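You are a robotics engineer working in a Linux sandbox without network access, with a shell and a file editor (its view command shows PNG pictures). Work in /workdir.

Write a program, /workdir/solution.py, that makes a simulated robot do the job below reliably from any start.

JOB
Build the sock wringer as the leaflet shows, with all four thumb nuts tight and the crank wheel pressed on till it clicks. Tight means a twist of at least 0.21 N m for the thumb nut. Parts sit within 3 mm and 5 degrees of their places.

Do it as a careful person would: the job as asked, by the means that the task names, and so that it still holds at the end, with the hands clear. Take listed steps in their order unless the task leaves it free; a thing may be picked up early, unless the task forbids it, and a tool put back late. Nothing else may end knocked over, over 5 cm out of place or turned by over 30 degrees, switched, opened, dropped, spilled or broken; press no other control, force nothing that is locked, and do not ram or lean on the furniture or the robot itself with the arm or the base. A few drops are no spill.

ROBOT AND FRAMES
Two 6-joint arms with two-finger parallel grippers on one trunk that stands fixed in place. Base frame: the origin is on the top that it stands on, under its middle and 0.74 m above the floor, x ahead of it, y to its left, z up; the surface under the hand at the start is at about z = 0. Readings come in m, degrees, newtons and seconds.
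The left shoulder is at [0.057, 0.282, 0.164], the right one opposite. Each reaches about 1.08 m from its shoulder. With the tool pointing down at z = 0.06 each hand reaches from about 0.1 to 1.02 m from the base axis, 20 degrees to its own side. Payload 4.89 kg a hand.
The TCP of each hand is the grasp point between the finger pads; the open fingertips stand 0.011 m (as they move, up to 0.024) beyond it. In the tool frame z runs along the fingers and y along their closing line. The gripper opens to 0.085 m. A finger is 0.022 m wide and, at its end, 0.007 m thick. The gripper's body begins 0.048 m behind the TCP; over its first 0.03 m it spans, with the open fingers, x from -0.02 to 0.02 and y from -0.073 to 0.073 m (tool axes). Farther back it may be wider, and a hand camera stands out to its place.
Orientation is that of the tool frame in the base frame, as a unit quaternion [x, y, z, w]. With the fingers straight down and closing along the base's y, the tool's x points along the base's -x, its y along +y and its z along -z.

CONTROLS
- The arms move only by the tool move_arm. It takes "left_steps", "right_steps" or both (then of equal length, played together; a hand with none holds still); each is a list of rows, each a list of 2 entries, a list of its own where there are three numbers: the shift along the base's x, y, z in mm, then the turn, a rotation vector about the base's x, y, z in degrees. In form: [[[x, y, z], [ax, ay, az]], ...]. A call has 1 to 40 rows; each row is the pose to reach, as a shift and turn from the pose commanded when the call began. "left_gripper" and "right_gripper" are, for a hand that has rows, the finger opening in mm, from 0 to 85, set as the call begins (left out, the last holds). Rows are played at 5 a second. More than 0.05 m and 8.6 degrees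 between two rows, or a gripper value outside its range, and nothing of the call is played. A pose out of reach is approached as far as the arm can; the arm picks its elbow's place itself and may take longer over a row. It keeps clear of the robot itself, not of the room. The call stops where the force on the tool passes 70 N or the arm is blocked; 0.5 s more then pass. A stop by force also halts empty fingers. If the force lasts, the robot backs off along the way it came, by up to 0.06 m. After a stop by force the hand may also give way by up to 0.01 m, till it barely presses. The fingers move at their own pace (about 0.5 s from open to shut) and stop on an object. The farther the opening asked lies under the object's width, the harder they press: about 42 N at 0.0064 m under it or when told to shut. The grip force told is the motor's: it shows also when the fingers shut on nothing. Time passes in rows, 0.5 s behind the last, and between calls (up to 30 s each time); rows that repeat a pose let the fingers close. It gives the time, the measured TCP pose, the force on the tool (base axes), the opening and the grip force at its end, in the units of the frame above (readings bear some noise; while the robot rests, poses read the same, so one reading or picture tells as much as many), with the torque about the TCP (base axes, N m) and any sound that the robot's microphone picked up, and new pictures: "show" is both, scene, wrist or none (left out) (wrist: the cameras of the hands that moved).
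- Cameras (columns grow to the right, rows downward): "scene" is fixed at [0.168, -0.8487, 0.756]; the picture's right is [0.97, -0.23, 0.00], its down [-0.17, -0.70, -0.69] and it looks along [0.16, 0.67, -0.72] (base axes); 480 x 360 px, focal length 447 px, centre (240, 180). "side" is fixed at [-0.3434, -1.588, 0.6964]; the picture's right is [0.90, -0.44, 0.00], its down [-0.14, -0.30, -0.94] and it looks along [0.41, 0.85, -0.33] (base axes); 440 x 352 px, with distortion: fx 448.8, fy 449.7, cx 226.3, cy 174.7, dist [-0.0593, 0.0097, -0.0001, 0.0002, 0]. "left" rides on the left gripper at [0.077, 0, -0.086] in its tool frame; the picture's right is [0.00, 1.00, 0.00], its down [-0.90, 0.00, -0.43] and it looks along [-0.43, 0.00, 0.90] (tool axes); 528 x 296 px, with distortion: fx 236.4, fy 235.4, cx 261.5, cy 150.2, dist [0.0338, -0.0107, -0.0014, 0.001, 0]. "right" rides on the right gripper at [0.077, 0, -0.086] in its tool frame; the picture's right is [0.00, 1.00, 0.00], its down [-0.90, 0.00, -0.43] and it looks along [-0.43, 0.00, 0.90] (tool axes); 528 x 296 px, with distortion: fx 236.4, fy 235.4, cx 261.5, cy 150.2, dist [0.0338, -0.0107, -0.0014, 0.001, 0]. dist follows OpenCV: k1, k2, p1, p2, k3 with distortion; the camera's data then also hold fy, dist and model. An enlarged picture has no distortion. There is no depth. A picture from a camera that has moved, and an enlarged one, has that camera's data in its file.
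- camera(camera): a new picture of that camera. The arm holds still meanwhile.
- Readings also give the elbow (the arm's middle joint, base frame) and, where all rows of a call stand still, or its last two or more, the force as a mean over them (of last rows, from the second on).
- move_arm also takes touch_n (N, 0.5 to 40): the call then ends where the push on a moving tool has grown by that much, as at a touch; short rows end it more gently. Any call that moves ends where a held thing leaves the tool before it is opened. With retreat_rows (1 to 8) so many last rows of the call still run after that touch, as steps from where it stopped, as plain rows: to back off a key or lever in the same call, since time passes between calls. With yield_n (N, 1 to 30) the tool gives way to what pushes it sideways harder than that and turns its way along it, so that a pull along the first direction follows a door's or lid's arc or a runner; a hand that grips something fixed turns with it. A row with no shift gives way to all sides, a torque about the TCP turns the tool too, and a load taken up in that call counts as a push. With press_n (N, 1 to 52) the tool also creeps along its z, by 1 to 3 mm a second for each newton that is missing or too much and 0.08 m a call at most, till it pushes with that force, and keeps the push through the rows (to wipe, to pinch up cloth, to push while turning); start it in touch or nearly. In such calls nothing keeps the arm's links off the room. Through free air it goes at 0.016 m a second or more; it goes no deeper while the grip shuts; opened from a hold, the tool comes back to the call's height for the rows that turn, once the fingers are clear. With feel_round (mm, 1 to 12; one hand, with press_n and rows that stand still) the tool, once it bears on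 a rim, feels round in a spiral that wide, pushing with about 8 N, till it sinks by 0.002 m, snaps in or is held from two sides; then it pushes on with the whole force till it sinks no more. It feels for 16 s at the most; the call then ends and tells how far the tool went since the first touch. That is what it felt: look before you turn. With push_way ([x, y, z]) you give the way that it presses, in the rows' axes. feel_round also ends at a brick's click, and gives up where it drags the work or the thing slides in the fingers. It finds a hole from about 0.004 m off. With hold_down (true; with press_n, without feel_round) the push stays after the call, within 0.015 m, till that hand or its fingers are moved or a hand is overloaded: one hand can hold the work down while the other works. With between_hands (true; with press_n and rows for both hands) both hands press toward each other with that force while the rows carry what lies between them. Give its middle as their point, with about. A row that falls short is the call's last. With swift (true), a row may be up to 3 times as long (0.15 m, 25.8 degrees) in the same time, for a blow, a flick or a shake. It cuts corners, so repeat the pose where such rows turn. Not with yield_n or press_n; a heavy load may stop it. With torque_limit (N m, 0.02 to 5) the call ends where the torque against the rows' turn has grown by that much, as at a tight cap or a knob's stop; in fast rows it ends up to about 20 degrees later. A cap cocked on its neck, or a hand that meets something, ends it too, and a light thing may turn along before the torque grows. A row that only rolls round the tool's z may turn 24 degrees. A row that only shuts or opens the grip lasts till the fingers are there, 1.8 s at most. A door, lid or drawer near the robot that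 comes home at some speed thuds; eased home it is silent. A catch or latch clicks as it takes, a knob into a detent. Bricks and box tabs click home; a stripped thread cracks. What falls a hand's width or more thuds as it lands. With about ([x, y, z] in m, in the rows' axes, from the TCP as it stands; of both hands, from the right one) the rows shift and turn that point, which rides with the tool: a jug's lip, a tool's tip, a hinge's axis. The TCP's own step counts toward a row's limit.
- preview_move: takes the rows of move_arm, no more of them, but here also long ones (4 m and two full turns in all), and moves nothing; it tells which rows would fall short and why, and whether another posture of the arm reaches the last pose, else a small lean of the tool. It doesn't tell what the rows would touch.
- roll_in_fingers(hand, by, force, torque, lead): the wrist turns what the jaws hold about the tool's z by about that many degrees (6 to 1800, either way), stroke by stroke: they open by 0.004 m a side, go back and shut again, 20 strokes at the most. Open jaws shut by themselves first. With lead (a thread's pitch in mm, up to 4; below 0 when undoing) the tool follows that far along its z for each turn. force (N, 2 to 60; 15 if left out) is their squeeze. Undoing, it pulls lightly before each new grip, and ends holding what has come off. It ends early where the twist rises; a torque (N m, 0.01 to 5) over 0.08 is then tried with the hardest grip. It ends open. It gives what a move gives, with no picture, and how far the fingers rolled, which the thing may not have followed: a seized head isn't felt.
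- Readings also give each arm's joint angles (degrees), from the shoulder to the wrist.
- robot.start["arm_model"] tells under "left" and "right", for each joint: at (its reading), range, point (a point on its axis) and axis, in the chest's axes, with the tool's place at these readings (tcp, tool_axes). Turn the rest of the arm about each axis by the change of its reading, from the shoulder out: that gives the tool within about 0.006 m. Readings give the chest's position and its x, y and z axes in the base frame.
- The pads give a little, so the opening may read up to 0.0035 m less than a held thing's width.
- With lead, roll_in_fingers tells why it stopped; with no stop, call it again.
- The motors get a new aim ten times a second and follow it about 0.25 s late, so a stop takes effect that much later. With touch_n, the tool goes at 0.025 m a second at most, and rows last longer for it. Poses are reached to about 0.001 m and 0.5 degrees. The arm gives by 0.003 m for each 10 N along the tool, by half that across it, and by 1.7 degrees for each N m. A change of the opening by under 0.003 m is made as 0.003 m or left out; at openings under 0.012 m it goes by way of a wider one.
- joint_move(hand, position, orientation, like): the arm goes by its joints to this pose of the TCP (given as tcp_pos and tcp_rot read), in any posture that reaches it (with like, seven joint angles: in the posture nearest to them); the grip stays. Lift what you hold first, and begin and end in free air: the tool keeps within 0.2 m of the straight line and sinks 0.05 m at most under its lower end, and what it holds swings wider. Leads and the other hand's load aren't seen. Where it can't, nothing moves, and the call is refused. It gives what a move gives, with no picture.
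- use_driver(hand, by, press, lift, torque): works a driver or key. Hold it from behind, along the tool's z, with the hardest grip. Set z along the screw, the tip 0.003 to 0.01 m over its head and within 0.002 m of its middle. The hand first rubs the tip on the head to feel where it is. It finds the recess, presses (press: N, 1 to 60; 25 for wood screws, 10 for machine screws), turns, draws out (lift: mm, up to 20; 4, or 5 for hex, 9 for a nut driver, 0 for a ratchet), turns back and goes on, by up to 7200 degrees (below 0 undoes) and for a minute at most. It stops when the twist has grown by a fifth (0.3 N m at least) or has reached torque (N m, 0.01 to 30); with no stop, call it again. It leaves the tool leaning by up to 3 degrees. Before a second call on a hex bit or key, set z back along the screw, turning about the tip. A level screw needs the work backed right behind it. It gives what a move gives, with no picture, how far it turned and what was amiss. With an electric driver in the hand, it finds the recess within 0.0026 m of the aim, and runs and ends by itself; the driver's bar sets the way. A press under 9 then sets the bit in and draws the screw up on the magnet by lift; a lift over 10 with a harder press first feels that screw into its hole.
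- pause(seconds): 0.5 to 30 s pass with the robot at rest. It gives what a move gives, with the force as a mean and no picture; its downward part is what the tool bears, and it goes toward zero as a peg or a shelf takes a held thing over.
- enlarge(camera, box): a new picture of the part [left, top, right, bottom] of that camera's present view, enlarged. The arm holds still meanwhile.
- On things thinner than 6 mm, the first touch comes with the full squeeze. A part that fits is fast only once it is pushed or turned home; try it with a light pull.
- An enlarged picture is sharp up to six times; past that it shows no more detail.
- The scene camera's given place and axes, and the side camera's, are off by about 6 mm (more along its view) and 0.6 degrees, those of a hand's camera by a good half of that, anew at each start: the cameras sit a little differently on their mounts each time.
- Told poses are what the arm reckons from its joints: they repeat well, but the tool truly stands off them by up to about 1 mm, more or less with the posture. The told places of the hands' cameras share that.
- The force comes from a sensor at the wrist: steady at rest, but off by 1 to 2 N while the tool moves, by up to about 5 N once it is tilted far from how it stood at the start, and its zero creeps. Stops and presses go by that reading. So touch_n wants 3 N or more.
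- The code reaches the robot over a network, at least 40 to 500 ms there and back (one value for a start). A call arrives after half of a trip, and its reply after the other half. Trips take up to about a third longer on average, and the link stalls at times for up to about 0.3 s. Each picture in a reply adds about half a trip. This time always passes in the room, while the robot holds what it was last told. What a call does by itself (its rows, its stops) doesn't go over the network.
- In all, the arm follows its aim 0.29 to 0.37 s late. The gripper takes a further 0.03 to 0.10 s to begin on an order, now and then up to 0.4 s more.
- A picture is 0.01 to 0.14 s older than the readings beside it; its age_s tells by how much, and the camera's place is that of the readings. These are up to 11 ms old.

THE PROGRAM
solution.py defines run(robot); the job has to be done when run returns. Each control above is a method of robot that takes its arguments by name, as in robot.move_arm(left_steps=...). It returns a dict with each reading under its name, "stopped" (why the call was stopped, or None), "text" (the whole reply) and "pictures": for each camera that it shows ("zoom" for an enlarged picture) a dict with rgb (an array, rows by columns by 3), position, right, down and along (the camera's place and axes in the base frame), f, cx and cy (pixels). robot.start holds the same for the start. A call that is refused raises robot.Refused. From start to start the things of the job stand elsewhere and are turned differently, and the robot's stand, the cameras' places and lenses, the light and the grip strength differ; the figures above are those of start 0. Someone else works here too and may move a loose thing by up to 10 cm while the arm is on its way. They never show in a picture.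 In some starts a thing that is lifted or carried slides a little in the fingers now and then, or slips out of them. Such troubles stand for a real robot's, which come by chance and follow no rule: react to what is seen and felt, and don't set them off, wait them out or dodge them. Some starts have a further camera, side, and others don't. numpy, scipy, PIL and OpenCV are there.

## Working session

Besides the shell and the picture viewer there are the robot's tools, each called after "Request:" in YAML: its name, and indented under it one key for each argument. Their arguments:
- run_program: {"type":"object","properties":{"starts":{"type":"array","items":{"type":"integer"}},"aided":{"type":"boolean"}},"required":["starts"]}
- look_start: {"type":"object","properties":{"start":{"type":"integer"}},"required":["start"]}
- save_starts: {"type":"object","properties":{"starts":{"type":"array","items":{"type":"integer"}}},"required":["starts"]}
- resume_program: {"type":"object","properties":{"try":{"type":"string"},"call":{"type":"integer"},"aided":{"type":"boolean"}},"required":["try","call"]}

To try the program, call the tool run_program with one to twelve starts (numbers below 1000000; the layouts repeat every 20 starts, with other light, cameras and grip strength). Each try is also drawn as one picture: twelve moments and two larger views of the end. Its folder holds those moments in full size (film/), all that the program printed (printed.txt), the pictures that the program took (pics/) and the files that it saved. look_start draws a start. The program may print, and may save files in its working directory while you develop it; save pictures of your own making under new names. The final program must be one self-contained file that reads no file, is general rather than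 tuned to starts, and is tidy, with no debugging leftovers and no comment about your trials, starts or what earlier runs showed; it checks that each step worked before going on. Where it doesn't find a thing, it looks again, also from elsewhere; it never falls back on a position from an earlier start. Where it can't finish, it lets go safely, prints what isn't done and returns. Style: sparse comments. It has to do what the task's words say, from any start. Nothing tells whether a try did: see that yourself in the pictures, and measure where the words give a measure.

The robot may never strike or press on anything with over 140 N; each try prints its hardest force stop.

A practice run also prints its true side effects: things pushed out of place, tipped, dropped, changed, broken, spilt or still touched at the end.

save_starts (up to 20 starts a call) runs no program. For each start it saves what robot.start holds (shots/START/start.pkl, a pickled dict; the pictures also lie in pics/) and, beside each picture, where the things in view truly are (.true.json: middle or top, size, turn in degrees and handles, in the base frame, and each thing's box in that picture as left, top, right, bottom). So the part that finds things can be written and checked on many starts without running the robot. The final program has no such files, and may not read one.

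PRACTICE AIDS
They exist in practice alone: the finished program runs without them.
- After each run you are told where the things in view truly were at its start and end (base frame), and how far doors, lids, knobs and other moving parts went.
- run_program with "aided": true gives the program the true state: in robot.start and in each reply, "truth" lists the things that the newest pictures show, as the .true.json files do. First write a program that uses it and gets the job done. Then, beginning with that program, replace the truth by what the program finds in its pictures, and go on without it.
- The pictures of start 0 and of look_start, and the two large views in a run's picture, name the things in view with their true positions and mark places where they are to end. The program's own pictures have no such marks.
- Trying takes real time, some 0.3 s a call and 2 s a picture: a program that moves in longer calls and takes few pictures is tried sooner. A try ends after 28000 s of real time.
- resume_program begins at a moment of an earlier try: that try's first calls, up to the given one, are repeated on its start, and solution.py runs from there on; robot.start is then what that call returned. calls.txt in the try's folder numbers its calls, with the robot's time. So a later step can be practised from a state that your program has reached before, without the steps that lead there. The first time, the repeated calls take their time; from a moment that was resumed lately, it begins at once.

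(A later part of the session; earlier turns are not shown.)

```bash
cd /workdir; ls; ls dev | head -150; wc -l src/*.py; cat dev/p1.py
```

```text
data
dev
dump.py
final_039.py
final_045.py
pics
runs
shots
solution.py
src
src_bak_030
src_bak_035
src_bak_037
src_bak_038
src_bak_040a
src_bak_045
src_bak_046pre
start0
build.py
config.py
dims.py
e1.py
e2.py
e3.py
e4.py
e5.py
ends.py
ends2.py
ev.sh
explore_lib.py
fin.py
hooks.py
lg.sh
lib.py
mont.py
mosaic.py
ov.py
p1.py
src_v1
src_v2
sub.py
sum.sh
t1.py
t10.py
t11.py
t12.py
t13.py
t14.py
t15.py
t16.py
t17.py
t18.py
t19.py
t2.py
t20.py
t21.py
t22.py
t23.py
t24.py
t25.py
t26.py
t27.py
t28.py
t29.py
t3.py
t30.py
t31.py
t32.py
t33.py
t34.py
t35.py
t36.py
t37.py
t38.py
t39.py
t4.py
t40.py
t41.py
t42.py
t43.py
t44.py
t45.py
t46.py
t47.py
t48.py
t49.py
t5.py
t50.py
t51.py
t52.py
t53.py
t54.py
t55.py
t56.py
t57.py
t58.py
t59.py
t6.py
t60.py
t61.py
t62.py
t63.py
t64.py
t65.py
t7.py
t70.py
t71.py
t72.py
t73.py
t74.py
t75.py
t76.py
t77.py
t78.py
t79.py
t8.py
t80.py
t81.py
t82.py
t83.py
t84.py
t85.py
t86.py
t87.py
t88.py
t89.py
t9.py
t90.py
t91.py
t92.py
t93.py
t94.py
t95.py
t96.py
t97.py
t98.py
x1.py
x10.py
x2.py
x3.py
x4.py
x5.py
x6.py
x7.py
x8.py
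x9.py
   122 src/a_geometry.py
   338 src/b_shapes.py
   223 src/c_fit.py
   281 src/d_find.py
   295 src/e_arm.py
   370 src/f_plan.py
   332 src/g_bench.py
   504 src/h_job.py
  2465 total
import sys; sys.path.insert(0,'/workdir/dev'); from sub import sub
sub('/workdir/src/b_shapes.py',
('''def make_bridge():''','''def make_long_end():
    """The collar and the stub that only one end of the drive roller's shaft has."""
    s = Shape(1)
    s.drum(0, 0, 91.5, 94.5, 7, skin=False)
    s.drum(0, 0, 96, 107, 3.9, rims=(False, True), skin=False, fillet=1.5)
    return s.done()


def make_bridge():'''),
('''[(EY, 90, 360)], True, OVER),''','''[(EY, 90, 360)], True),'''),
('''BOARDS = ("roller board"''','''LONG_END = make_long_end()
BOARDS = ("roller board"'''))
sub('/workdir/src/d_find.py',
('''def refine(kind, T''','''def ended(T, views, others):
    """The drive roller's pose with the long end of its shaft where the views show it."""
    others = [*others, (SHAPES["lower roller"], T)]
    here, there = (judge(LONG_END, U, views, others).support for U in (T, T @ OVER))
    return T @ OVER if there > max(here, 0.17) + 0.08 else T


def refine(kind, T'''),
('''            best = other if other.score > best.score + 0.01 else best
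    return best''','''            best = other if other.score > best.score + 0.01 else best
    if kind is KINDS["drive roller"]:
        best = rate(kind, fit(shape, ended(best.pose, views, others), views, others, (1, 0.6)), views, others)
    return best'''))
sub('/workdir/src/f_plan.py',
('''    def __init__(self, arms, part, things, goals):
        self.arms, self.part, self.goals = arms, part, goals''','''    def __init__(self, arms, part, things, goals, ready=None):
        self.arms, self.part, self.goals, self.ready = arms, part, goals, ready'''),
('''                cost += 5 * max(0.0, 0.02 - arm.side * start[1, 3])
''','''                cost += 5 * max(0.0, 0.02 - arm.side * start[1, 3]) + 1.5 * (arm.other is self.ready and start is self.part.pose)
'''))
sub('/workdir/src/h_job.py',
('''    def choose(self, parts, goals):
        """The part that is easiest to bring to one of the goals, with its first move."""
        name, options = parts[0].name, []
        planners = [Planner(self.arms.values(), part, self.things, goals) for part in parts]''',
'''    def choose(self, parts, goals, ready=None):
        """The part that is easiest to bring to one of the goals, with its first move. A `ready` arm is favoured."""
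        name, options = parts[0].name, []
        planners = [Planner(self.arms.values(), part, self.things, goals, ready) for part in parts]'''),
('''        if not options and name in SLANTS and parts[0].pose[2, 2] < 0.7:
            return parts[0], self.turn_over(parts[0])
        return min(options, key=lambda option: option[1].cost, default=(None, None))''',
'''        if options:
            return min(options, key=lambda option: option[1].cost)
        part = parts[0]
        if name in SLANTS and part.pose[2, 2] < 0.7:
            return part, self.turn_over(part)
        return part, planners[0].transfer(part.pose, self.stagings(part, [placed(part.pose, (0, 0, 0))], False))'''),
('''                _, move = self.choose([part], goals)
                if move is None or move.arm is not arm:
                    return None''','''                _, move = self.choose([part], goals, arm)
                if move is None or move.arm is not arm:
                    part.setbacks.append(arm)
                    return None'''),
('''        least = best.support + 0.1
        for down, degrees in itertools.product((0, 0.004, 0.008), (0, -7, 7)):
            start = nudged(part.pose, np.r_[-down * EZ, np.radians(degrees) * tool[:3, 1]])
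            slid = fit(part.shape, start, [view], prior=stiffness((1.5, 0.3, 4), (0.3, 6, 0.3), tool))
            if slid.support > least:
                best, least = slid, slid.support
''','''        starts = [nudged(part.pose, np.r_[-down * EZ, np.radians(degrees) * tool[:3, 1]])
                  for down, degrees in itertools.product((0, 0.004, 0.008), (0, -7, 7))]
        fits = [fit(part.shape, T, [view], prior=stiffness((1.5, 0.3, 4), (0.3, 6, 0.3), tool)) for T in starts]
        # Parts slide down rather than sideways, and a shadow beside an edge can pass for that edge.
        slid = max(fits, key=lambda f: f.support - 60 * abs((f.pose - part.pose)[:3, 3] @ np.cross(EZ, tool[:3, 1])))
        best = slid if slid.support > best.support + 0.1 else best
'''),
('''        arm.withdraw(move.release)
        part.pose, part.seat = levelled(part.name, target.pose if target.landing is None else target.landing), target.seat
''','''        part.pose, part.seat = levelled(part.name, target.pose if target.landing is None else target.landing), target.seat
        arm.withdraw(move.release)
'''),
('''        elif part.name == "tray" and''','''        elif part.name == "drive roller" and fitted.pose[:3, 2] @ part.pose[:3, 2] < 0:
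            part.pose, part.seat = part.pose @ OVER, part.seat @ OVER
        elif part.name == "tray" and'''),
('''        """A part that has slid down its studs by itself counts as fitted."""
        for part, goal in itertools.product(self.named(name), self.goals(name, places)):
            if part.loose and distance(part.pose, goal.pose) < 3.5 * MM and twist(part.pose, goal.pose) < 12:
''','''        """A part that is found down on its studs, or the crank on its shaft, counts as fitted."""
        for part, goal in itertools.product(self.named(name), self.goals(name, places)):
            off, turned = distance(part.pose, goal.pose) / MM, twist(part.pose, goal.pose)
            if name == "crank":
                off, turned = off / 3, angle(part.pose[:3, 2], goal.pose[:3, 2]) / 2
            if part.loose and off < 3.5 and turned < 12:
'''),
('''        if name in THREADED and self.adopt''','''        if name in (*THREADED, "crank") and self.adopt'''),
('''        self.spot = (part or parts[0]).pose[:3, 3]''','''        self.spot = part.pose[:3, 3]'''))
```

```bash
cd /workdir; cat src/f_plan.py
```

```text
# ---------------------------------------------------------------- planning

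@dataclass(eq=False)
class Thing:
    name: str
    pose: np.ndarray
    seat: np.ndarray = None
    setbacks: list = field(default_factory=list)

    @property
    def shape(self):
        return SHAPES[self.name]

    @property
    def loose(self):
        return self.seat is None and self.name not in FIXTURES

    def corners(self, margin=0.0):
        box = itertools.product(*zip(self.shape.low - margin, self.shape.high + margin))
        return apply(self.pose, list(box))


class Obstacles:
    """Gaps to the table and to the things on it."""

    def __init__(self, things):
        slabs = [t for t in things if t.name == "leaflet" or t.name in BOARDS]
        self.slabs = [(t.shape, inv(t.pose), 0.006 * (t.name == "leaflet")) for t in slabs]
        self.cloud = np.vstack([[(0, 0, -1)]] + [apply(t.pose, t.shape.cloud) for t in things if t not in slabs])
        self.tree = cKDTree(self.cloud)

    def gap(self, shape, T, limit=0.02):
        cloud = apply(T, shape.cloud)
        gap = min(limit, cloud[:, 2].min())
        for slab, back, margin in self.slabs:
            if margin or gap + BOARD * MM > cloud[:, 2].min():
                gap = min(gap, slab.depth(apply(back, cloud)).min() - margin)
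        near = self.cloud[self.cloud[:, 2] > cloud[:, 2].min() - limit]
        near = apply(inv(T), near)
        near = near[((near > shape.low - limit) & (near < shape.high + limit)).all(1)]
        return min(gap, shape.depth(near).min()) if len(near) else gap

    def clear_of(self, links):
        """Whether the arm, from the elbow to the wrist, keeps off everything."""
        links = links[3:7]
        t = np.linspace(0, 1, 7)[:, None, None]
        points = links[:, :3] * (1 - t) + links[:, 3:6] * t
        gap = np.minimum(self.tree.query(points, distance_upper_bound=0.1)[0], points[..., 2])
        for slab, back, _ in self.slabs:
            gap = np.minimum(gap, slab.depth(apply(back, points)))
        return (gap - links[:, 6]).min() > 0.015


@dataclass(eq=False)
class Grasp:
    """The tool's pose in the part's frame. Only a firm grasp is used to fit the part."""
    pose: np.ndarray
    width: float
    cost: float
    firm: bool


def grasp_family(centre, closing, width, approach, tilts, depths, cost, firm=False):
    """Grasps whose fingertips reach past `centre` by one of the depths (mm), the first preferred."""
    for degrees, (rank, depth), flip in itertools.product(tilts, enumerate(depths), (1, -1)):
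        z = turn(closing, degrees)[:3, :3] @ approach
        at = np.array(centre) * MM + z * (depth * MM - fingertip(width * MM))
        yield Grasp(frame(flip * closing, z, at), width * MM, cost + 0.25 * rank, firm)


@functools.cache
def grasps(name):
    around = range(0, 360, 15)
    radial = [turn(EZ, a)[:3, 1] for a in np.arange(0, 180, 3.75 if "roller" in name else 15)]
    if name == "block":
        families = [((0, 0, 18.5), EY, 18, -EZ, [0], (20, 13, 10), 0, True), ((0, 0, 0), EX, 80, -EZ, around, (6, 1, -2), 1)]
        families += [((x, 0, 0), closing, width, -np.cross(EX, closing), around, (6, 1, -2), 0.6 + abs(x) / 50)
                     for x in (0, -22, 22) for closing, width in ((EY, 18), (EZ, 37))]
    elif name == "plate":
        families = [((0, 0, 0), EY, 18, -EZ, (0, 180), (3, 1), 0, True), ((0, 0, 0), EX, 80, -EZ, (0, 180), (3, 1), 0.2, True),
                    ((0, 0, 0), EX, 80, -EZ, around, (2, -2, -5), 1), ((0, 0, 0), EZ, 10, EY, around, (5, 1), 1)]
        families += [((x, 0, 0), EY, 18, -EZ, around, (2.5, -1), 1) for x in (-25, 25)]
    elif name == "spring":
        families = [((0, 0, 0), closing, 18, -EZ, around, (5, 1), 0, True) for closing in radial]
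        families += [((0, 0, 0), closing, 18, -EZ, around, (-1.5, -3), 0.6) for closing in radial]
        families += [((0, 0, 0), EZ, 16, EX, around, (5, 1), 1)]
    elif name == "nut":
        families = [((0, 0, 2.5), closing, 27.6, -EZ, around, (6, 2.5), 0, True) for closing in radial]
        families += [((0, 0, 2.5), closing, 27.6, -EZ, range(30, 345, 15), (-0.5, -3.5), 0.7) for closing in radial]
        families += [((0, 0, 0), EZ, 15, EX, around, (3,), 1)]
    elif name == "crank":
        families = [((0, 0, 0), closing, 54, -EZ, around, (8, 4), 0, True) for closing in radial]
    elif name == "tray":
        families = [((x, 0, 0), EY, 56, -face * EZ, (0, -15, 15), (3, 1, -0.5), abs(x) / 40, face > 0)
                    for x in (0, -20, 20, -40, 40) for face in (1, -1)]
        families += [((end * 40, 0, 3.5 - 11 * np.sin(np.radians(slant))), EY, 56, EZ, [-end * slant], (0, -4), 1)
                     for end in (-1, 1) for slant in (55, 60, 65)]
    elif name == "bridge":
        families = [((x, 0, 17), EY, 16, -EZ, (0, -15, 15), (10, 7), abs(x) / 30, True) for x in (0, -20, 20)]
        families += [((x, 0, 0), EY, 22, EZ, (0, -15, 15), (6, 3), abs(x) / 30) for x in (0, -20, 20)]
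        families += [((x, side * 28, 0), EX, 18, EZ, side * np.arange(45, 150, 5), (6, 1), 1)
                     for x in (-STUD_X, STUD_X) for side in (-1, 1)]
    else:
        tilts = [side + lean for side in (0, 180) for lean in (0, 12, -12, 24, -24)]
        families = [((0, 0, 0), closing, 36, np.cross(closing, EZ), tilts, (10, 6), 0, True) for closing in radial]
    return [grasp for family in families for grasp in grasp_family(*family)]


def levelled(name, T):
    """The same pose, with a round part turned about its axis till its y is level."""
    if not KINDS[name].round:
        return T
    axis = T[:3, 2]
    return frame(np.cross(EZ, axis) if abs(axis[2]) < 0.998 else EY, axis, T[:3, 3])


@functools.cache
def likenesses(name):
    """The turns that leave a part looking the same."""
    step = 7.5 if "roller" in name else 15 if KINDS[name].round else 360 if name == "crank" else 180
    spins = [turn(EZ, a) for a in np.arange(0, 360, step)]
    flips = (0, 180) if name in ("plate", "spring", "lower roller") else (0,)
    return [spin @ turn(EX, flip) for spin in spins for flip in flips]


@dataclass
class Target:
    """Where a part is put: it comes in along `way`, from `rise` metres before. A seat is in the base's frame.
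    The tool leans by `lean` degrees at most, and `onward` weighs the cost of the move that has to follow.
    A flat part that is stood on a slant tips over into `landing`."""
    pose: np.ndarray
    way: np.ndarray
    rise: float
    seat: np.ndarray = None
    cost: float = 0.0
    lean: float = 50.0
    onward: float = 0.0
    landing: np.ndarray = None

    @property
    def final(self):
        return self.seat is not None


@dataclass
class Move:
    arm: Arm
    grasp: Grasp
    opening: float
    lift: float
    target: Target
    drop: float
    release: float
    cost: float


HOVER, LIFT, ABOVE, PRESS_OPENING = 0.1, 0.025, (STUD_TOP + 12) * MM, 0.032


def crowding(gap):
    return 0.3 * max(0.0, 4 - gap / MM) ** 1.5 if gap > 0.9 * MM else np.inf


def openings(width):
    return [(min(85, round(width / MM) + extra), cost) for extra, cost in ((12, 0), (6, 0.5))][:1 + (width < 0.075)]


def remembered(method):
    """Keeps a planner's results; poses count as equal when they are within rounding."""
    @functools.wraps(method)
    def lookup(self, *arguments):
        key = method.__name__, *[(a.round(5) + 0.0).tobytes() if isinstance(a, np.ndarray) else a for a in arguments]
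        if key not in self.memory:
            self.memory[key] = method(self, *arguments)
        return self.memory[key]
    return lookup


class Planner:
    """Finds how one part gets to its targets, if need be by way of a free spot and a new grasp."""

    def __init__(self, arms, part, things, goals, ready=None):
        self.arms, self.part, self.goals, self.ready = arms, part, goals, ready
        self.obstacles = Obstacles([t for t in things if t is not part])
        self.base = next(t for t in things if t.name == "base")
        self.memory = {}

    @remembered
    def lift(self, start):
        """How far the part goes straight up at first: from the base, till it is over the studs."""
        cloud = apply(inv(self.base.pose) @ start, self.part.shape.cloud)
        inside = (np.abs(cloud[:, :2]) < self.base.shape.high[:2] - 0.008).all(1).any()
        return max(LIFT, inside * (ABOVE - cloud[:, 2].min()))

    @remembered
    def reach(self, arm, T):
        """The cost of an arm's posture at a tool pose."""
        q = arm.joints(T)
        alike = [U for U in arm.failed if distance(T, U) < 0.015 and angle(T[:3, 2], U[:3, 2]) < 3]
        if q is None or any(twist(T, U) < 3 for U in alike):
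            return np.inf
        links = arm.links(q)
        cramp = max(0.0, -body_gap(links))
        if cramp > 0.028 or not self.obstacles.clear_of(links):
            return np.inf
        yielding = next((min(i, 1) for i, park in enumerate(PARKS) if clear_of_arm(links, arm.other.links(park))), np.inf)
        strain = 0.02 * max(0, abs(q[5]) - 155) + 0.01 * max(0, q[2] - 140) + 0.01 * max(0, q[0] - 55)
        return strain + 0.001 * abs(q[5]) + 70 * cramp + 0.5 * yielding + len(alike)

    @remembered
    def sweep(self, T, opening, way, length):
        """The hand's least gap as it backs away from a pose against `way`."""
        gap = 1.0
        for back in np.linspace(0, length, int(length / 0.018) + 1 + (length > 0)):
            gap = min(gap, self.obstacles.gap(hand_shape(opening), moved(T, -back * way), 0.005))
            if gap < 0:
                break
        return gap

    @remembered
    def fits_part(self, grasp_pose, opening):
        return hand_shape(opening).depth(apply(inv(grasp_pose), self.part.shape.cloud)).min() > 1.2 * MM

    @remembered
    def picking(self, arm, T, grasp, lift):
        """Cost and opening for taking the part at a tool pose."""
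        cost = self.reach(arm, T)
        if cost < np.inf:
            cost += self.reach(arm, T @ shift(z=-HOVER)) + self.reach(arm, moved(T, lift * EZ))
        best = np.inf, 0
        if cost < np.inf:
            for opening, extra in openings(grasp.width):
                if extra + cost < best[0] and self.fits_part(grasp.pose, opening):
                    gap = self.sweep(T, opening, T[:3, 2], HOVER)
                    if gap > 0:
                        gap = min(gap, self.sweep(T, round(grasp.width / MM), -EZ, lift * (tilt(T) > 5)))
                    best = min(best, (cost + extra + crowding(gap + MM * (gap > 0.9 * MM)), opening))
        return best[0], best[1] * MM

    def putting(self, arm, T, width, target):
        """Cost, height of letting go and opening for putting the part down at a tool pose."""
        best = np.inf, 0, 0
        for drop in (0, 0.004, 0.007, 0.01) if target.final and self.part.name == "plate" else (0,):
            U = moved(T, -drop * target.way)
            cost = 80 * drop + self.reach(arm, U)
            if cost < best[0]:
                cost += self.reach(arm, moved(T, -target.rise * target.way)) + self.reach(arm, U @ shift(z=-HOVER))
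            if cost < best[0]:
                gap = self.sweep(U, round(width / MM), target.way, target.rise)
                for opening, extra in openings(width) if gap > 0 else ():
                    least = min(gap, self.sweep(U, opening, U[:3, 2], 0.06))
                    best = min(best, (cost + 0.3 * extra + crowding(least + MM * (least > 0.9 * MM)), drop, opening))
        return best[0], best[1], best[2] * MM

    def pressing(self):
        """Cost and arm for the crank, its tool poses for pressing on the face and for holding the rim, and the other hand's."""
        options, way = [], -self.part.pose[:3, 2]
        for arm, roll, slant, flip in itertools.product(self.arms, (0, -20, 20), (30, 45, 60, 72), (0, 180)):
            centre = self.part.pose @ turn(EZ, roll) @ turn(EY, -slant) @ frame(EY, -EZ)
            press = moved(centre @ shift(x=-0.01, z=-fingertip(PRESS_OPENING)) @ turn(EZ, flip), -0.006 * way)
            grasp = centre @ shift(z=0.006 - fingertip(0.054)) @ turn(EZ, flip)
            cost = sum(self.reach(arm, T) for T in (press, moved(grasp, 0.01 * way), press @ shift(z=-HOVER)))
            if cost < np.inf:
                cost += crowding(self.sweep(grasp, 68, grasp[:3, 2], HOVER)) + abs(roll) / 40 + abs(slant - 50) / 50
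                options.append((cost + twist(press, arm.pose) / 400, arm, press, grasp))
        for cost, arm, press, grasp in sorted(options, key=lambda option: option[0]):
            hold = self.steadying(arm, grasp)
            if hold is not None and cost < np.inf:
                return cost, arm, press, grasp, hold
        return np.inf, None, None, None, None

    def steadying(self, arm, T):
        """A tool pose in which the other hand holds the wringer by its handle while this one works at T."""
        working = [arm.links(arm.joints(U)) for U in (T, T @ shift(z=-HOVER))]
        options = []
        for x, flip, lean in itertools.product((-30, 0, 30), (1, -1), (0, -15, 15)):
            U = self.base.pose @ shift(x * MM, 0, (HANDLE_FOOT + 2) * MM) @ turn(EY, lean) @ frame(flip * EY, -EZ)
            poses = [U @ shift(z=-fingertip(0.016) - back) for back in (0, 0.06)]
            cost = sum(self.reach(arm.other, V) for V in poses) + abs(lean) / 10
            if cost < np.inf:
                room = min(gaps(arm.other.links(arm.other.joints(V))[2:], links).min() for V in poses for links in working)
                if room > 0.05:
                    options.append((cost - 10 * min(room, 0.1) + abs(x) / 100, poses[0]))
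        return min(options, key=lambda option: option[0], default=(0, None))[1]

    def transfer(self, start, targets):
        """The cheapest move from a pose to one of the targets."""
        options = [g for g in grasps(self.part.name) if tilt(start @ g.pose) < 62]
        if not options or not targets:
            return None
        heights = np.array([t.pose[2, :3] for t in targets]) @ np.array([g.pose[:3, 2] for g in options]).T
        leans = np.degrees(np.arccos(np.clip(-heights, -1, 1)))
        first = np.array([tilt(start @ g.pose) for g in options])
        bounds = ((leans / 45) ** 2 + 0.01 * leans + (first / 45) ** 2 + 0.01 * first
                  + [g.cost for g in options] + np.array([[t.cost] for t in targets]))
        bounds[leans > np.array([[t.lean] for t in targets])] = np.inf
        bounds[np.outer([t.final for t in targets], [not g.firm for g in options])] = np.inf
        best, least, lift = None, np.inf, self.lift(start)
        for index in np.argsort(bounds, axis=None, kind="stable"):
            i, j = np.unravel_index(index, bounds.shape)
            if bounds[i, j] >= 0.85 * least - 0.2:
                break
            target, grasp = targets[i], options[j]
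            for arm in self.arms:
                cost, opening = self.picking(arm, start @ grasp.pose, grasp, lift)
                cost += bounds[i, j] + 0.001 * twist(start, target.pose) + 1.5 * self.part.setbacks.count(arm)
                cost += 5 * max(0.0, 0.02 - arm.side * start[1, 3]) + 1.5 * (arm.other is self.ready and start is self.part.pose)
                cost += 5 * max(0.0, -0.1 - arm.side * target.pose[1, 3]) + arm.dazzled * (20 if target.final else 5)
                if cost < least and target.onward:
                    cost += target.onward * self.onward(levelled(self.part.name, target.pose))
                if cost < least:
                    extra, drop, release = self.putting(arm, target.pose @ grasp.pose, grasp.width, target)
                    if cost + extra < least:
                        best, least = Move(arm, grasp, opening, lift, target, drop, release, cost + extra), cost + extra
        return best

    @remembered
    def onward(self, start):
        move = self.transfer(start, self.goals)
        return move.cost if move else np.inf


def route(arm, start, goal, other, opening, obstacles, tries):
    """Tool poses of a clear way between two sets of joint angles, the other arm's links standing as given.
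    Besides the plain ways it tries so many random detours, and lets those pass closer to the other arm."""
    hand = hand_shape(round((arm.opening if opening is None else opening) / MM))

    def gap(T):
        return min(obstacles.gap(hand, T), obstacles.gap(arm.held.shape, T @ arm.hold) if arm.held else 1)

    def leg(a, b):
        path = []
        for t in np.linspace(0, 1, int(np.abs((b - a) / (3, 3, 3, 4, 4, 7)).max()) + 2)[1:]:
            q = a + t * (b - a)
            links, T = arm.links(q), arm.tool(q)
            near_start = np.abs(q - start).max() < 8
            if gap(T) < margin or not (near_start or body_gap(links) > cramp and clear_of_arm(links, other, room)
                                       and obstacles.clear_of(links)):
                return None
            path.append(T)
        return path

    def raised(q, height):
        T = arm.tool(q)
        up = arm.joints(placed(T, (*T[:2, 3], max(T[2, 3], height))))
        return q if up is None else up

    if gap(arm.tool(goal)) < MM:
        return None
    margin = min(0.017, gap(arm.tool(start)) - 2 * MM, 0.8 * gap(arm.tool(goal)))
    cramp = min(0.0, body_gap(arm.links(start)), body_gap(arm.links(goal))) - MM
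    room, random = 0.025 if tries else 0.04, np.random.default_rng(0)
    ways = [[]] + [[raised(start, z), raised(goal, z)] for z in (0.19, 0.24, 0.3, 0.38)]
    for z, swing in itertools.product((0, 0.25), (15, 40, -20)):
        over = np.array([swing, -5, 105, 100, 90, (start[5] + goal[5]) / 2])
        ways.append([raised(start, z), over, raised(goal, z)])
    for share in np.linspace(0.1, 1, tries):
        detours = [arm.joints(arm.tool(q + share * random.normal(size=6) * (30, 25, 25, 25, 15, 25))) for q in (start, goal)]
        ways.append([q for q in detours if q is not None])
    for way in ways:
        stops, path = [start, *way, goal], []
        for a, b in zip(stops, stops[1:]):
            part = leg(a, b)
            if part is None:
                break
            path += part
        else:
            return path
    return None
```

```bash
cd /workdir; cat src/e_arm.py
```

```text
# ---------------------------------------------------------------- the arms and hands

UPPER_ARM, FOREARM, WRIST_LINK, WRIST_ASIDE, SHOULDER_ASIDE, TOOL_LENGTH = 0.425, 0.392, 0.1, 0.134, 0.138, 0.242
FLIP = np.diag([-1.0, 1.0, -1.0])


def fingertip(opening):
    """How far the fingertips stand beyond the TCP."""
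    return (-32.5 + np.sqrt(57.15 ** 2 - (opening / MM / 2 - 5.2) ** 2)) * MM


@functools.cache
def hand_shape(opening_mm, bare=False):
    """The gripper in its tool frame; the bare one is only the fingers."""
    half, tip = opening_mm / 2, fingertip(opening_mm * MM) / MM
    spans = []
    for s in (-1, 1):
        spans += [(-11, 11, s * half, s * (half + 7), tip - 38, tip),
                  (-10, 10, s * half, s * (half + 13), tip - 40, tip - 4),
                  (-19, 19, s * half, s * (half + 18), tip - 60, tip - 35),
                  (-15, 15, s * (half + 10), s * (half + 25), tip - 72, tip - 41),
                  (-15, 15, s * (half + 25), s * max(half + 34, 50), tip - 72, tip - 45)]
    if not bare:
        spans += [(-20, 20, -63 - 0.3 * half, 63 + 0.3 * half, -101, -46), (-57, -30, -17, 17, -123, -79),
                  (62, 100, -16, 16, -118, -79), (36, 72, -7, 7, -129, -100)]
    shape = Shape(1)
    for span in np.reshape(spans, (-1, 3, 2)):
        shape.box(span.mean(1), np.ptp(span, axis=1), edges=False, skin=False)
    if not bare:
        shape.drum(0, 0, -190, -99, 39, rims=(False, False), skin=False, sides=False)
    return shape.done(9 * MM)


def make_pads():
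    """The edges of the wide open finger pads that the hand's camera sees."""
    s = Shape(1.5)
    rear, tip = -26.4, 11.1
    for side in (-1, 1):
        inner, seam, outer = side * 42.55, side * 44.03, side * 49.08
        s.box((0, (inner + outer) / 2, (rear + tip) / 2), (22, 6.5, tip - rear), edges=False, skin=False)
        for x, y, normal in ((11, inner, EX), (11, seam, EX), (11, outer, EX), (-11, inner, -side * EY)):
            s.line((x, y, rear + 1), (x, y, tip - 5), normal)
        s.line((-10, inner, rear), (10, inner, rear), -side * EY)
        s.line((11, seam + side / 2, rear), (11, outer - side / 2, rear), EX, weight=3)
        s.line((11, inner + side / 2, tip), (11, outer - side / 2, tip), EX, EZ, weight=3, fillet=5)
    return s.done()


PADS = make_pads()


def find_pads(view, tool):
    """Fits the pads to a view whose camera may sit some millimetres off its told place."""
    best = Fit(tool)
    for span, count, reaches in ((5, 4, (2.5, 1.5, 0.8, 0.4)), (1.4, 3, (1, 0.6, 0.4))):
        grid = itertools.product(np.linspace(-span, span, count) * MM, repeat=3)
        starts = [moved(best.pose, view.pose[:3, :3] @ step) for step in grid]
        best = max((fit(PADS, T, [view], (), reaches, stiffness(3, 0.3)) for T in starts), key=lambda f: f.support)
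    return fit(PADS, best.pose, [view], (), (0.5, 0.3, 0.3), stiffness(20, 2))


class Kinematics:
    """One six-joint arm with its elbow up. Joint angles are in degrees, from the shoulder out."""

    def __init__(self, start, name):
        model = start["arm_model"][name]
        self.side = 1 if name == "left" else -1
        self.shoulder = np.array(start["chest position"]) + model["point"][0]
        self.limits = np.delete(np.array(model["range"], float), 2, axis=0) + (3, -3)

    def chain(self, q):
        """Forward and inward directions, elbow, forearm's end, wrist centre and tool pose."""
        swing = turn(EZ, -self.side * q[0])[:3, :3]
        ahead, inward = swing[:, 0], -self.side * swing[:, 1]
        a, b, pitch = np.radians([q[1], q[1] + q[2], q[1] + q[2] - q[3]])
        elbow = self.shoulder + UPPER_ARM * (np.sin(a) * ahead + np.cos(a) * EZ)
        end = elbow + FOREARM * (np.sin(b) * ahead + np.cos(b) * EZ)
        wrist = end + WRIST_LINK * (np.cos(pitch) * ahead - np.sin(pitch) * EZ) + WRIST_ASIDE * inward
        R = (swing @ rotation(pitch * EY) @ rotation(self.side * np.radians(q[4] - 90) * EX)
             @ rotation(self.side * np.radians(q[5]) * EZ) @ FLIP)
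        return inward, elbow, end, wrist, pose(R, wrist + TOOL_LENGTH * R[:, 2])

    def tool(self, q):
        return self.chain(q)[-1]

    def joints(self, T):
        """The joint angles for a tool pose, or None where it is out of reach."""
        wrist = T[:3, 3] - TOOL_LENGTH * T[:3, 2] - self.shoulder
        square = wrist[0] ** 2 + wrist[1] ** 2 - WRIST_ASIDE ** 2
        if square < 0.07 ** 2:
            return None
        swing = np.arctan2(wrist[1], wrist[0]) + self.side * np.arctan2(WRIST_ASIDE, np.sqrt(square))
        R = rotation(-swing * EZ) @ T[:3, :3] @ FLIP
        pitch, lean, roll = np.arctan2(R[0, 2], R[2, 2]), -np.arcsin(np.clip(R[1, 2], -1, 1)), np.arctan2(R[1, 0], R[1, 1])
        ahead, up = np.sqrt(square) - WRIST_LINK * np.cos(pitch), wrist[2] + WRIST_LINK * np.sin(pitch)
        cosine = (ahead ** 2 + up ** 2 - UPPER_ARM ** 2 - FOREARM ** 2) / (2 * UPPER_ARM * FOREARM)
        if abs(cosine) > 0.97 or abs(lean) > np.radians(68):
            return None
        bend = np.arccos(cosine)
        rise = np.arctan2(ahead, up) - np.arctan2(FOREARM * np.sin(bend), UPPER_ARM + FOREARM * cosine)
        q = np.degrees([-self.side * swing, rise, bend, rise + bend - pitch, np.pi / 2 + self.side * lean, self.side * roll])
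        return q if ((q > self.limits[:, 0]) & (q < self.limits[:, 1])).all() else None

    def links(self, q):
        """The arm as capsules (two ends and a radius), from the pedestal to the hand camera."""
        inward, elbow, end, wrist, T = self.chain(q)
        shoulder, aside = self.shoulder, SHOULDER_ASIDE * inward
        on_tool = apply(T, [(0, 0, -0.12), (0, -0.05, -0.07), (0, 0.05, -0.07), (0, 0, -0.03), (0, 0, 0),
                            (-0.035, 0, -0.1), (0.085, 0, -0.1)])
        capsules = [(shoulder * (1, 1, 0), shoulder, 0.075), (shoulder, shoulder + 1.15 * aside, 0.062),
                    (shoulder + aside, elbow + aside, 0.052), (elbow, elbow + 1.1 * aside, 0.058),
                    (elbow, end, 0.042), (end - 0.02 * inward, end + WRIST_ASIDE * inward, 0.042),
                    (end + WRIST_ASIDE * inward, wrist, 0.042), (wrist - 0.02 * T[:3, 2], on_tool[0], 0.042),
                    (on_tool[1], on_tool[2], 0.036), (on_tool[3], on_tool[4], 0.035), (on_tool[5], on_tool[6], 0.028)]
        return np.array([[*a, *b, r] for a, b, r in capsules])


def gaps(first, second):
    """The gaps between all capsules of one set and all of another."""
    a, u = first[:, None, :3], first[:, None, 3:6] - first[:, None, :3]
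    b, v = second[None, :, :3], second[None, :, 3:6] - second[None, :, :3]
    uu, vv, uv = (u * u).sum(-1), (v * v).sum(-1), (u * v).sum(-1)
    ud, vd = (u * (b - a)).sum(-1), (v * (b - a)).sum(-1)
    s = np.clip((ud * vv - vd * uv) / np.maximum(uu * vv - uv ** 2, 1e-12), 0, 1)
    t = np.clip((s * uv - vd) / vv, 0, 1)
    s = np.clip((t * uv + ud) / uu, 0, 1)
    return np.linalg.norm(a + s[..., None] * u - b - t[..., None] * v, axis=-1) - first[:, 6:] - second[:, 6]


POST = np.array([[-0.07, 0, 0.09, 0.06, 0, 0.09, 0.04], [0, 0, 0, 0, 0, 0.07, 0.055], [0, 0, 0.12, -0.17, 0, 0.8, 0.03]])
PARKS = [np.array([swing, -10, 95, 85, 90, 0.0]) for swing in (-40, -5, -75, -110)]


def body_gap(links):
    """The room between an arm and the trunk or its own shoulder; below zero the robot may refuse the pose."""
    return min(gaps(links[2:], POST).min() - 0.022, gaps(links[:3], links[5:]).min() - 0.032)


def clear_of_arm(links, other, room=0.04):
    return gaps(links[2:], other).min() > room and gaps(links[1:2], other[2:]).min() > room


class Blocked(Failure):
    """A move fell short or met something."""


class Arm(Kinematics):
    """Moves one arm and takes its pictures. Both arms share the newest readings and what was heard."""

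    def __init__(self, robot, name, readings, sounds):
        super().__init__(robot.start, name)
        self.robot, self.name, self.readings, self.sounds = robot, name, readings, sounds
        picture = robot.start["pictures"][name]
        self.camera = inv(self.pose) @ camera_pose(picture)
        self.lens = picture["f"], np.array([picture["cx"], picture["cy"]]), np.array(picture["rgb"].shape[1::-1])
        self.mount, self.aim, self.failed = np.eye(4), self.pose, []
        self.other = self.held = self.hold = self.taken = None
        self.engaged = self.dazzled = False

    def read(self, what):
        return np.array(self.readings[f"{self.name}_{what}"])

    @property
    def pose(self):
        return pose(Rotation.from_quat(self.read("tcp_rot")).as_matrix(), self.read("tcp_pos"))

    @property
    def angles(self):
        return np.delete(self.read("joint angles"), 2)

    @property
    def opening(self):
        return float(np.clip(self.read("opening"), 0, 0.085))

    @property
    def holding(self):
        return self.read("grasp_force") > 5 and self.opening > self.taken[1].grasp.width - 5 * MM

    def call(self, control, **arguments):
        try:
            reply = getattr(self.robot, control)(**arguments)
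        except self.robot.Refused as refusal:
            raise Blocked(str(refusal)) from None
        self.readings.update(reply)
        self.sounds.add(str(reply.get("heard")))
        if self.held:
            self.held.pose = self.pose @ self.hold
        return reply

    def rows(self, poses):
        return [[list((T[:3, 3] - self.aim[:3, 3]) / MM), list(np.degrees(rotvec(T @ inv(self.aim))))] for T in poses]

    def play(self, poses, opening=None, **options):
        """Plays the poses as rows. Tells whether a touch, or another stop that was asked for, ended them."""
        if opening is not None:
            options[f"{self.name}_gripper"] = float(np.clip(opening / MM, 0, 85))
        while poses:
            count = next((i for i, T in enumerate(poses) if i == 40 or twist(T, self.aim) > 150), len(poses))
            reply = self.call("move_arm", **{f"{self.name}_steps": self.rows(poses[:count])}, **options)
            start, self.aim, played, poses = self.aim, poses[count - 1], poses[:count], poses[count:]
            if "on the row's line" in reply["text"]:
                way = self.aim[:3, 3] - start[:3, 3]
                self.aim = blend(start, self.aim, (self.pose - start)[:3, 3] @ way / max(way @ way, 1e-12))
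            elif reply["stopped"] or "out of reach" in reply["text"] or "press_n" in options:
                self.aim = self.pose
            options.pop(f"{self.name}_gripper", None)
            if "left the tool" in reply["text"]:
                if self.held or self.other.held:
                    raise Failure("the part slipped out of the fingers")
                nearest = np.argmin([distance(T, self.aim) + 0.005 * twist(T, self.aim) for T in played])
                poses = played[min(nearest + 1, count - 1):] * (count > 1) + poses
            elif "out of reach" in reply["text"]:
                raise Blocked("a pose was out of reach")
            elif reply["stopped"]:
                if not options:
                    raise Blocked(reply["stopped"])
                return True
        return False

    def follow(self, path, opening=None, speed=1.0):
        """Follows a finely spaced path, easing in and out."""
        path = [self.aim, *path]
        steps = [max(distance(A, B) / 0.045, twist(A, B) / 7.8, 1e-6) for A, B in zip(path, path[1:])]
        marks = np.r_[0, np.cumsum(steps)]
        count = int(np.ceil(marks[-1] / speed)) + 2
        paces = np.minimum(np.minimum(np.arange(1, count + 1), np.arange(count, 0, -1)) / 3, 1)
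        places = np.interp(np.cumsum(paces) / paces.sum() * marks[-1], marks, np.arange(len(path)))
        poses = [blend(path[int(p)], path[min(int(p) + 1, len(path) - 1)], p % 1) for p in places]
        self.play(poses + poses[-1:], opening)

    def go(self, T, opening=None, speed=1.0):
        self.follow([T], opening, speed)

    def align(self, T):
        """Goes to a pose close by and takes out any error that is more than the joints' play."""
        self.go(T)
        if distance(self.pose, T) > 0.7 * MM or twist(self.pose, T) > 0.6:
            self.aim = self.pose if twist(self.pose, T) > 0.6 else placed(self.aim, self.pose[:3, 3])
            self.go(T)

    def probe(self, by, force, step=2 * MM):
        """Shifts the tool in short rows. Tells whether it touched something on the way."""
        count = int(np.linalg.norm(by) / step) + 1
        return self.play([moved(self.aim, by * (i + 1) / count) for i in range(count)], touch_n=force)

    def press(self, way, force, **options):
        self.play([self.aim] * 3, press_n=force, push_way=[float(v) for v in way], **options)

    def roll(self, degrees, torque):
        """Turns a nut stroke by stroke, following its thread. Gives how far, and whether the torque was reached."""
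        reply = self.call("roll_in_fingers", hand=self.name, by=degrees, force=15, torque=torque, lead=int(np.sign(degrees)))
        self.aim = self.pose
        return reply["fingers rolled"], "torque" in (reply["stopped"] or "")

    def withdraw(self, opening, length=0.1):
        """Opens the fingers and draws the hand back along them."""
        self.held, self.engaged = None, False
        self.grip(opening)
        self.go(self.aim @ shift(z=-length), speed=0.5)

    def reaches(self, T):
        rows = self.rows([T @ shift(z=-back) for back in (0.1, 0.05, 0.02, 0)])
        return "fall short" not in self.robot.preview_move(**{f"{self.name}_steps": rows})["text"]

    def grip(self, opening):
        self.play([self.aim] * 3, opening)

    def look(self, points, density):
        """A view of the points with about that many pixels to the millimetre."""
        self.call("pause", seconds=0.5)
        f, centre, size = self.lens
        local = apply(inv(self.pose @ self.camera @ self.mount), points)
        pixels = centre + f * local[:, :2] / np.maximum(local[:, 2:], 0.02)
        low, high = np.clip(pixels.min(0) - 5, 0, size - 20), np.clip(pixels.max(0) + 5, 20, size)
        tile = size / np.clip(density / MM * np.median(local[:, 2]) / f, 1, 6)
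        counts = np.maximum(np.ceil((high - low - 0.25 * tile) / (0.9 * tile)), 1)
        tile = size * np.clip(np.max((high - low) / (0.9 * counts + 0.1) / size), 1 / 6, 1)
        tiles = []
        for index in itertools.product(*[np.arange(n) - (n - 1) / 2 for n in counts]):
            corner = np.clip((low + high - tile) / 2 + 0.9 * tile * index, 0, size - tile)
            box = [int(round(v)) for v in (*corner, *(corner + tile))]
            tiles.append(self.robot.enlarge(camera=self.name, box=box)["pictures"]["zoom"])
        covers = [(hand_shape(round(self.opening / MM), True), self.pose)]
        return View(tiles, self.mount, covers)

    def calibrate(self):
        """Learns how the camera sits on its mount from a view of the open fingers."""
        self.mount = np.eye(4)
        view = self.look(apply(self.pose, PADS.cloud * 1.1), 4.5)
        view.covers = []
        pads = find_pads(view, self.pose)
        if pads.support > 0.6:
            self.mount = inv(view.pose) @ self.pose @ inv(pads.pose) @ view.pose
        return pads.support > 0.6
```

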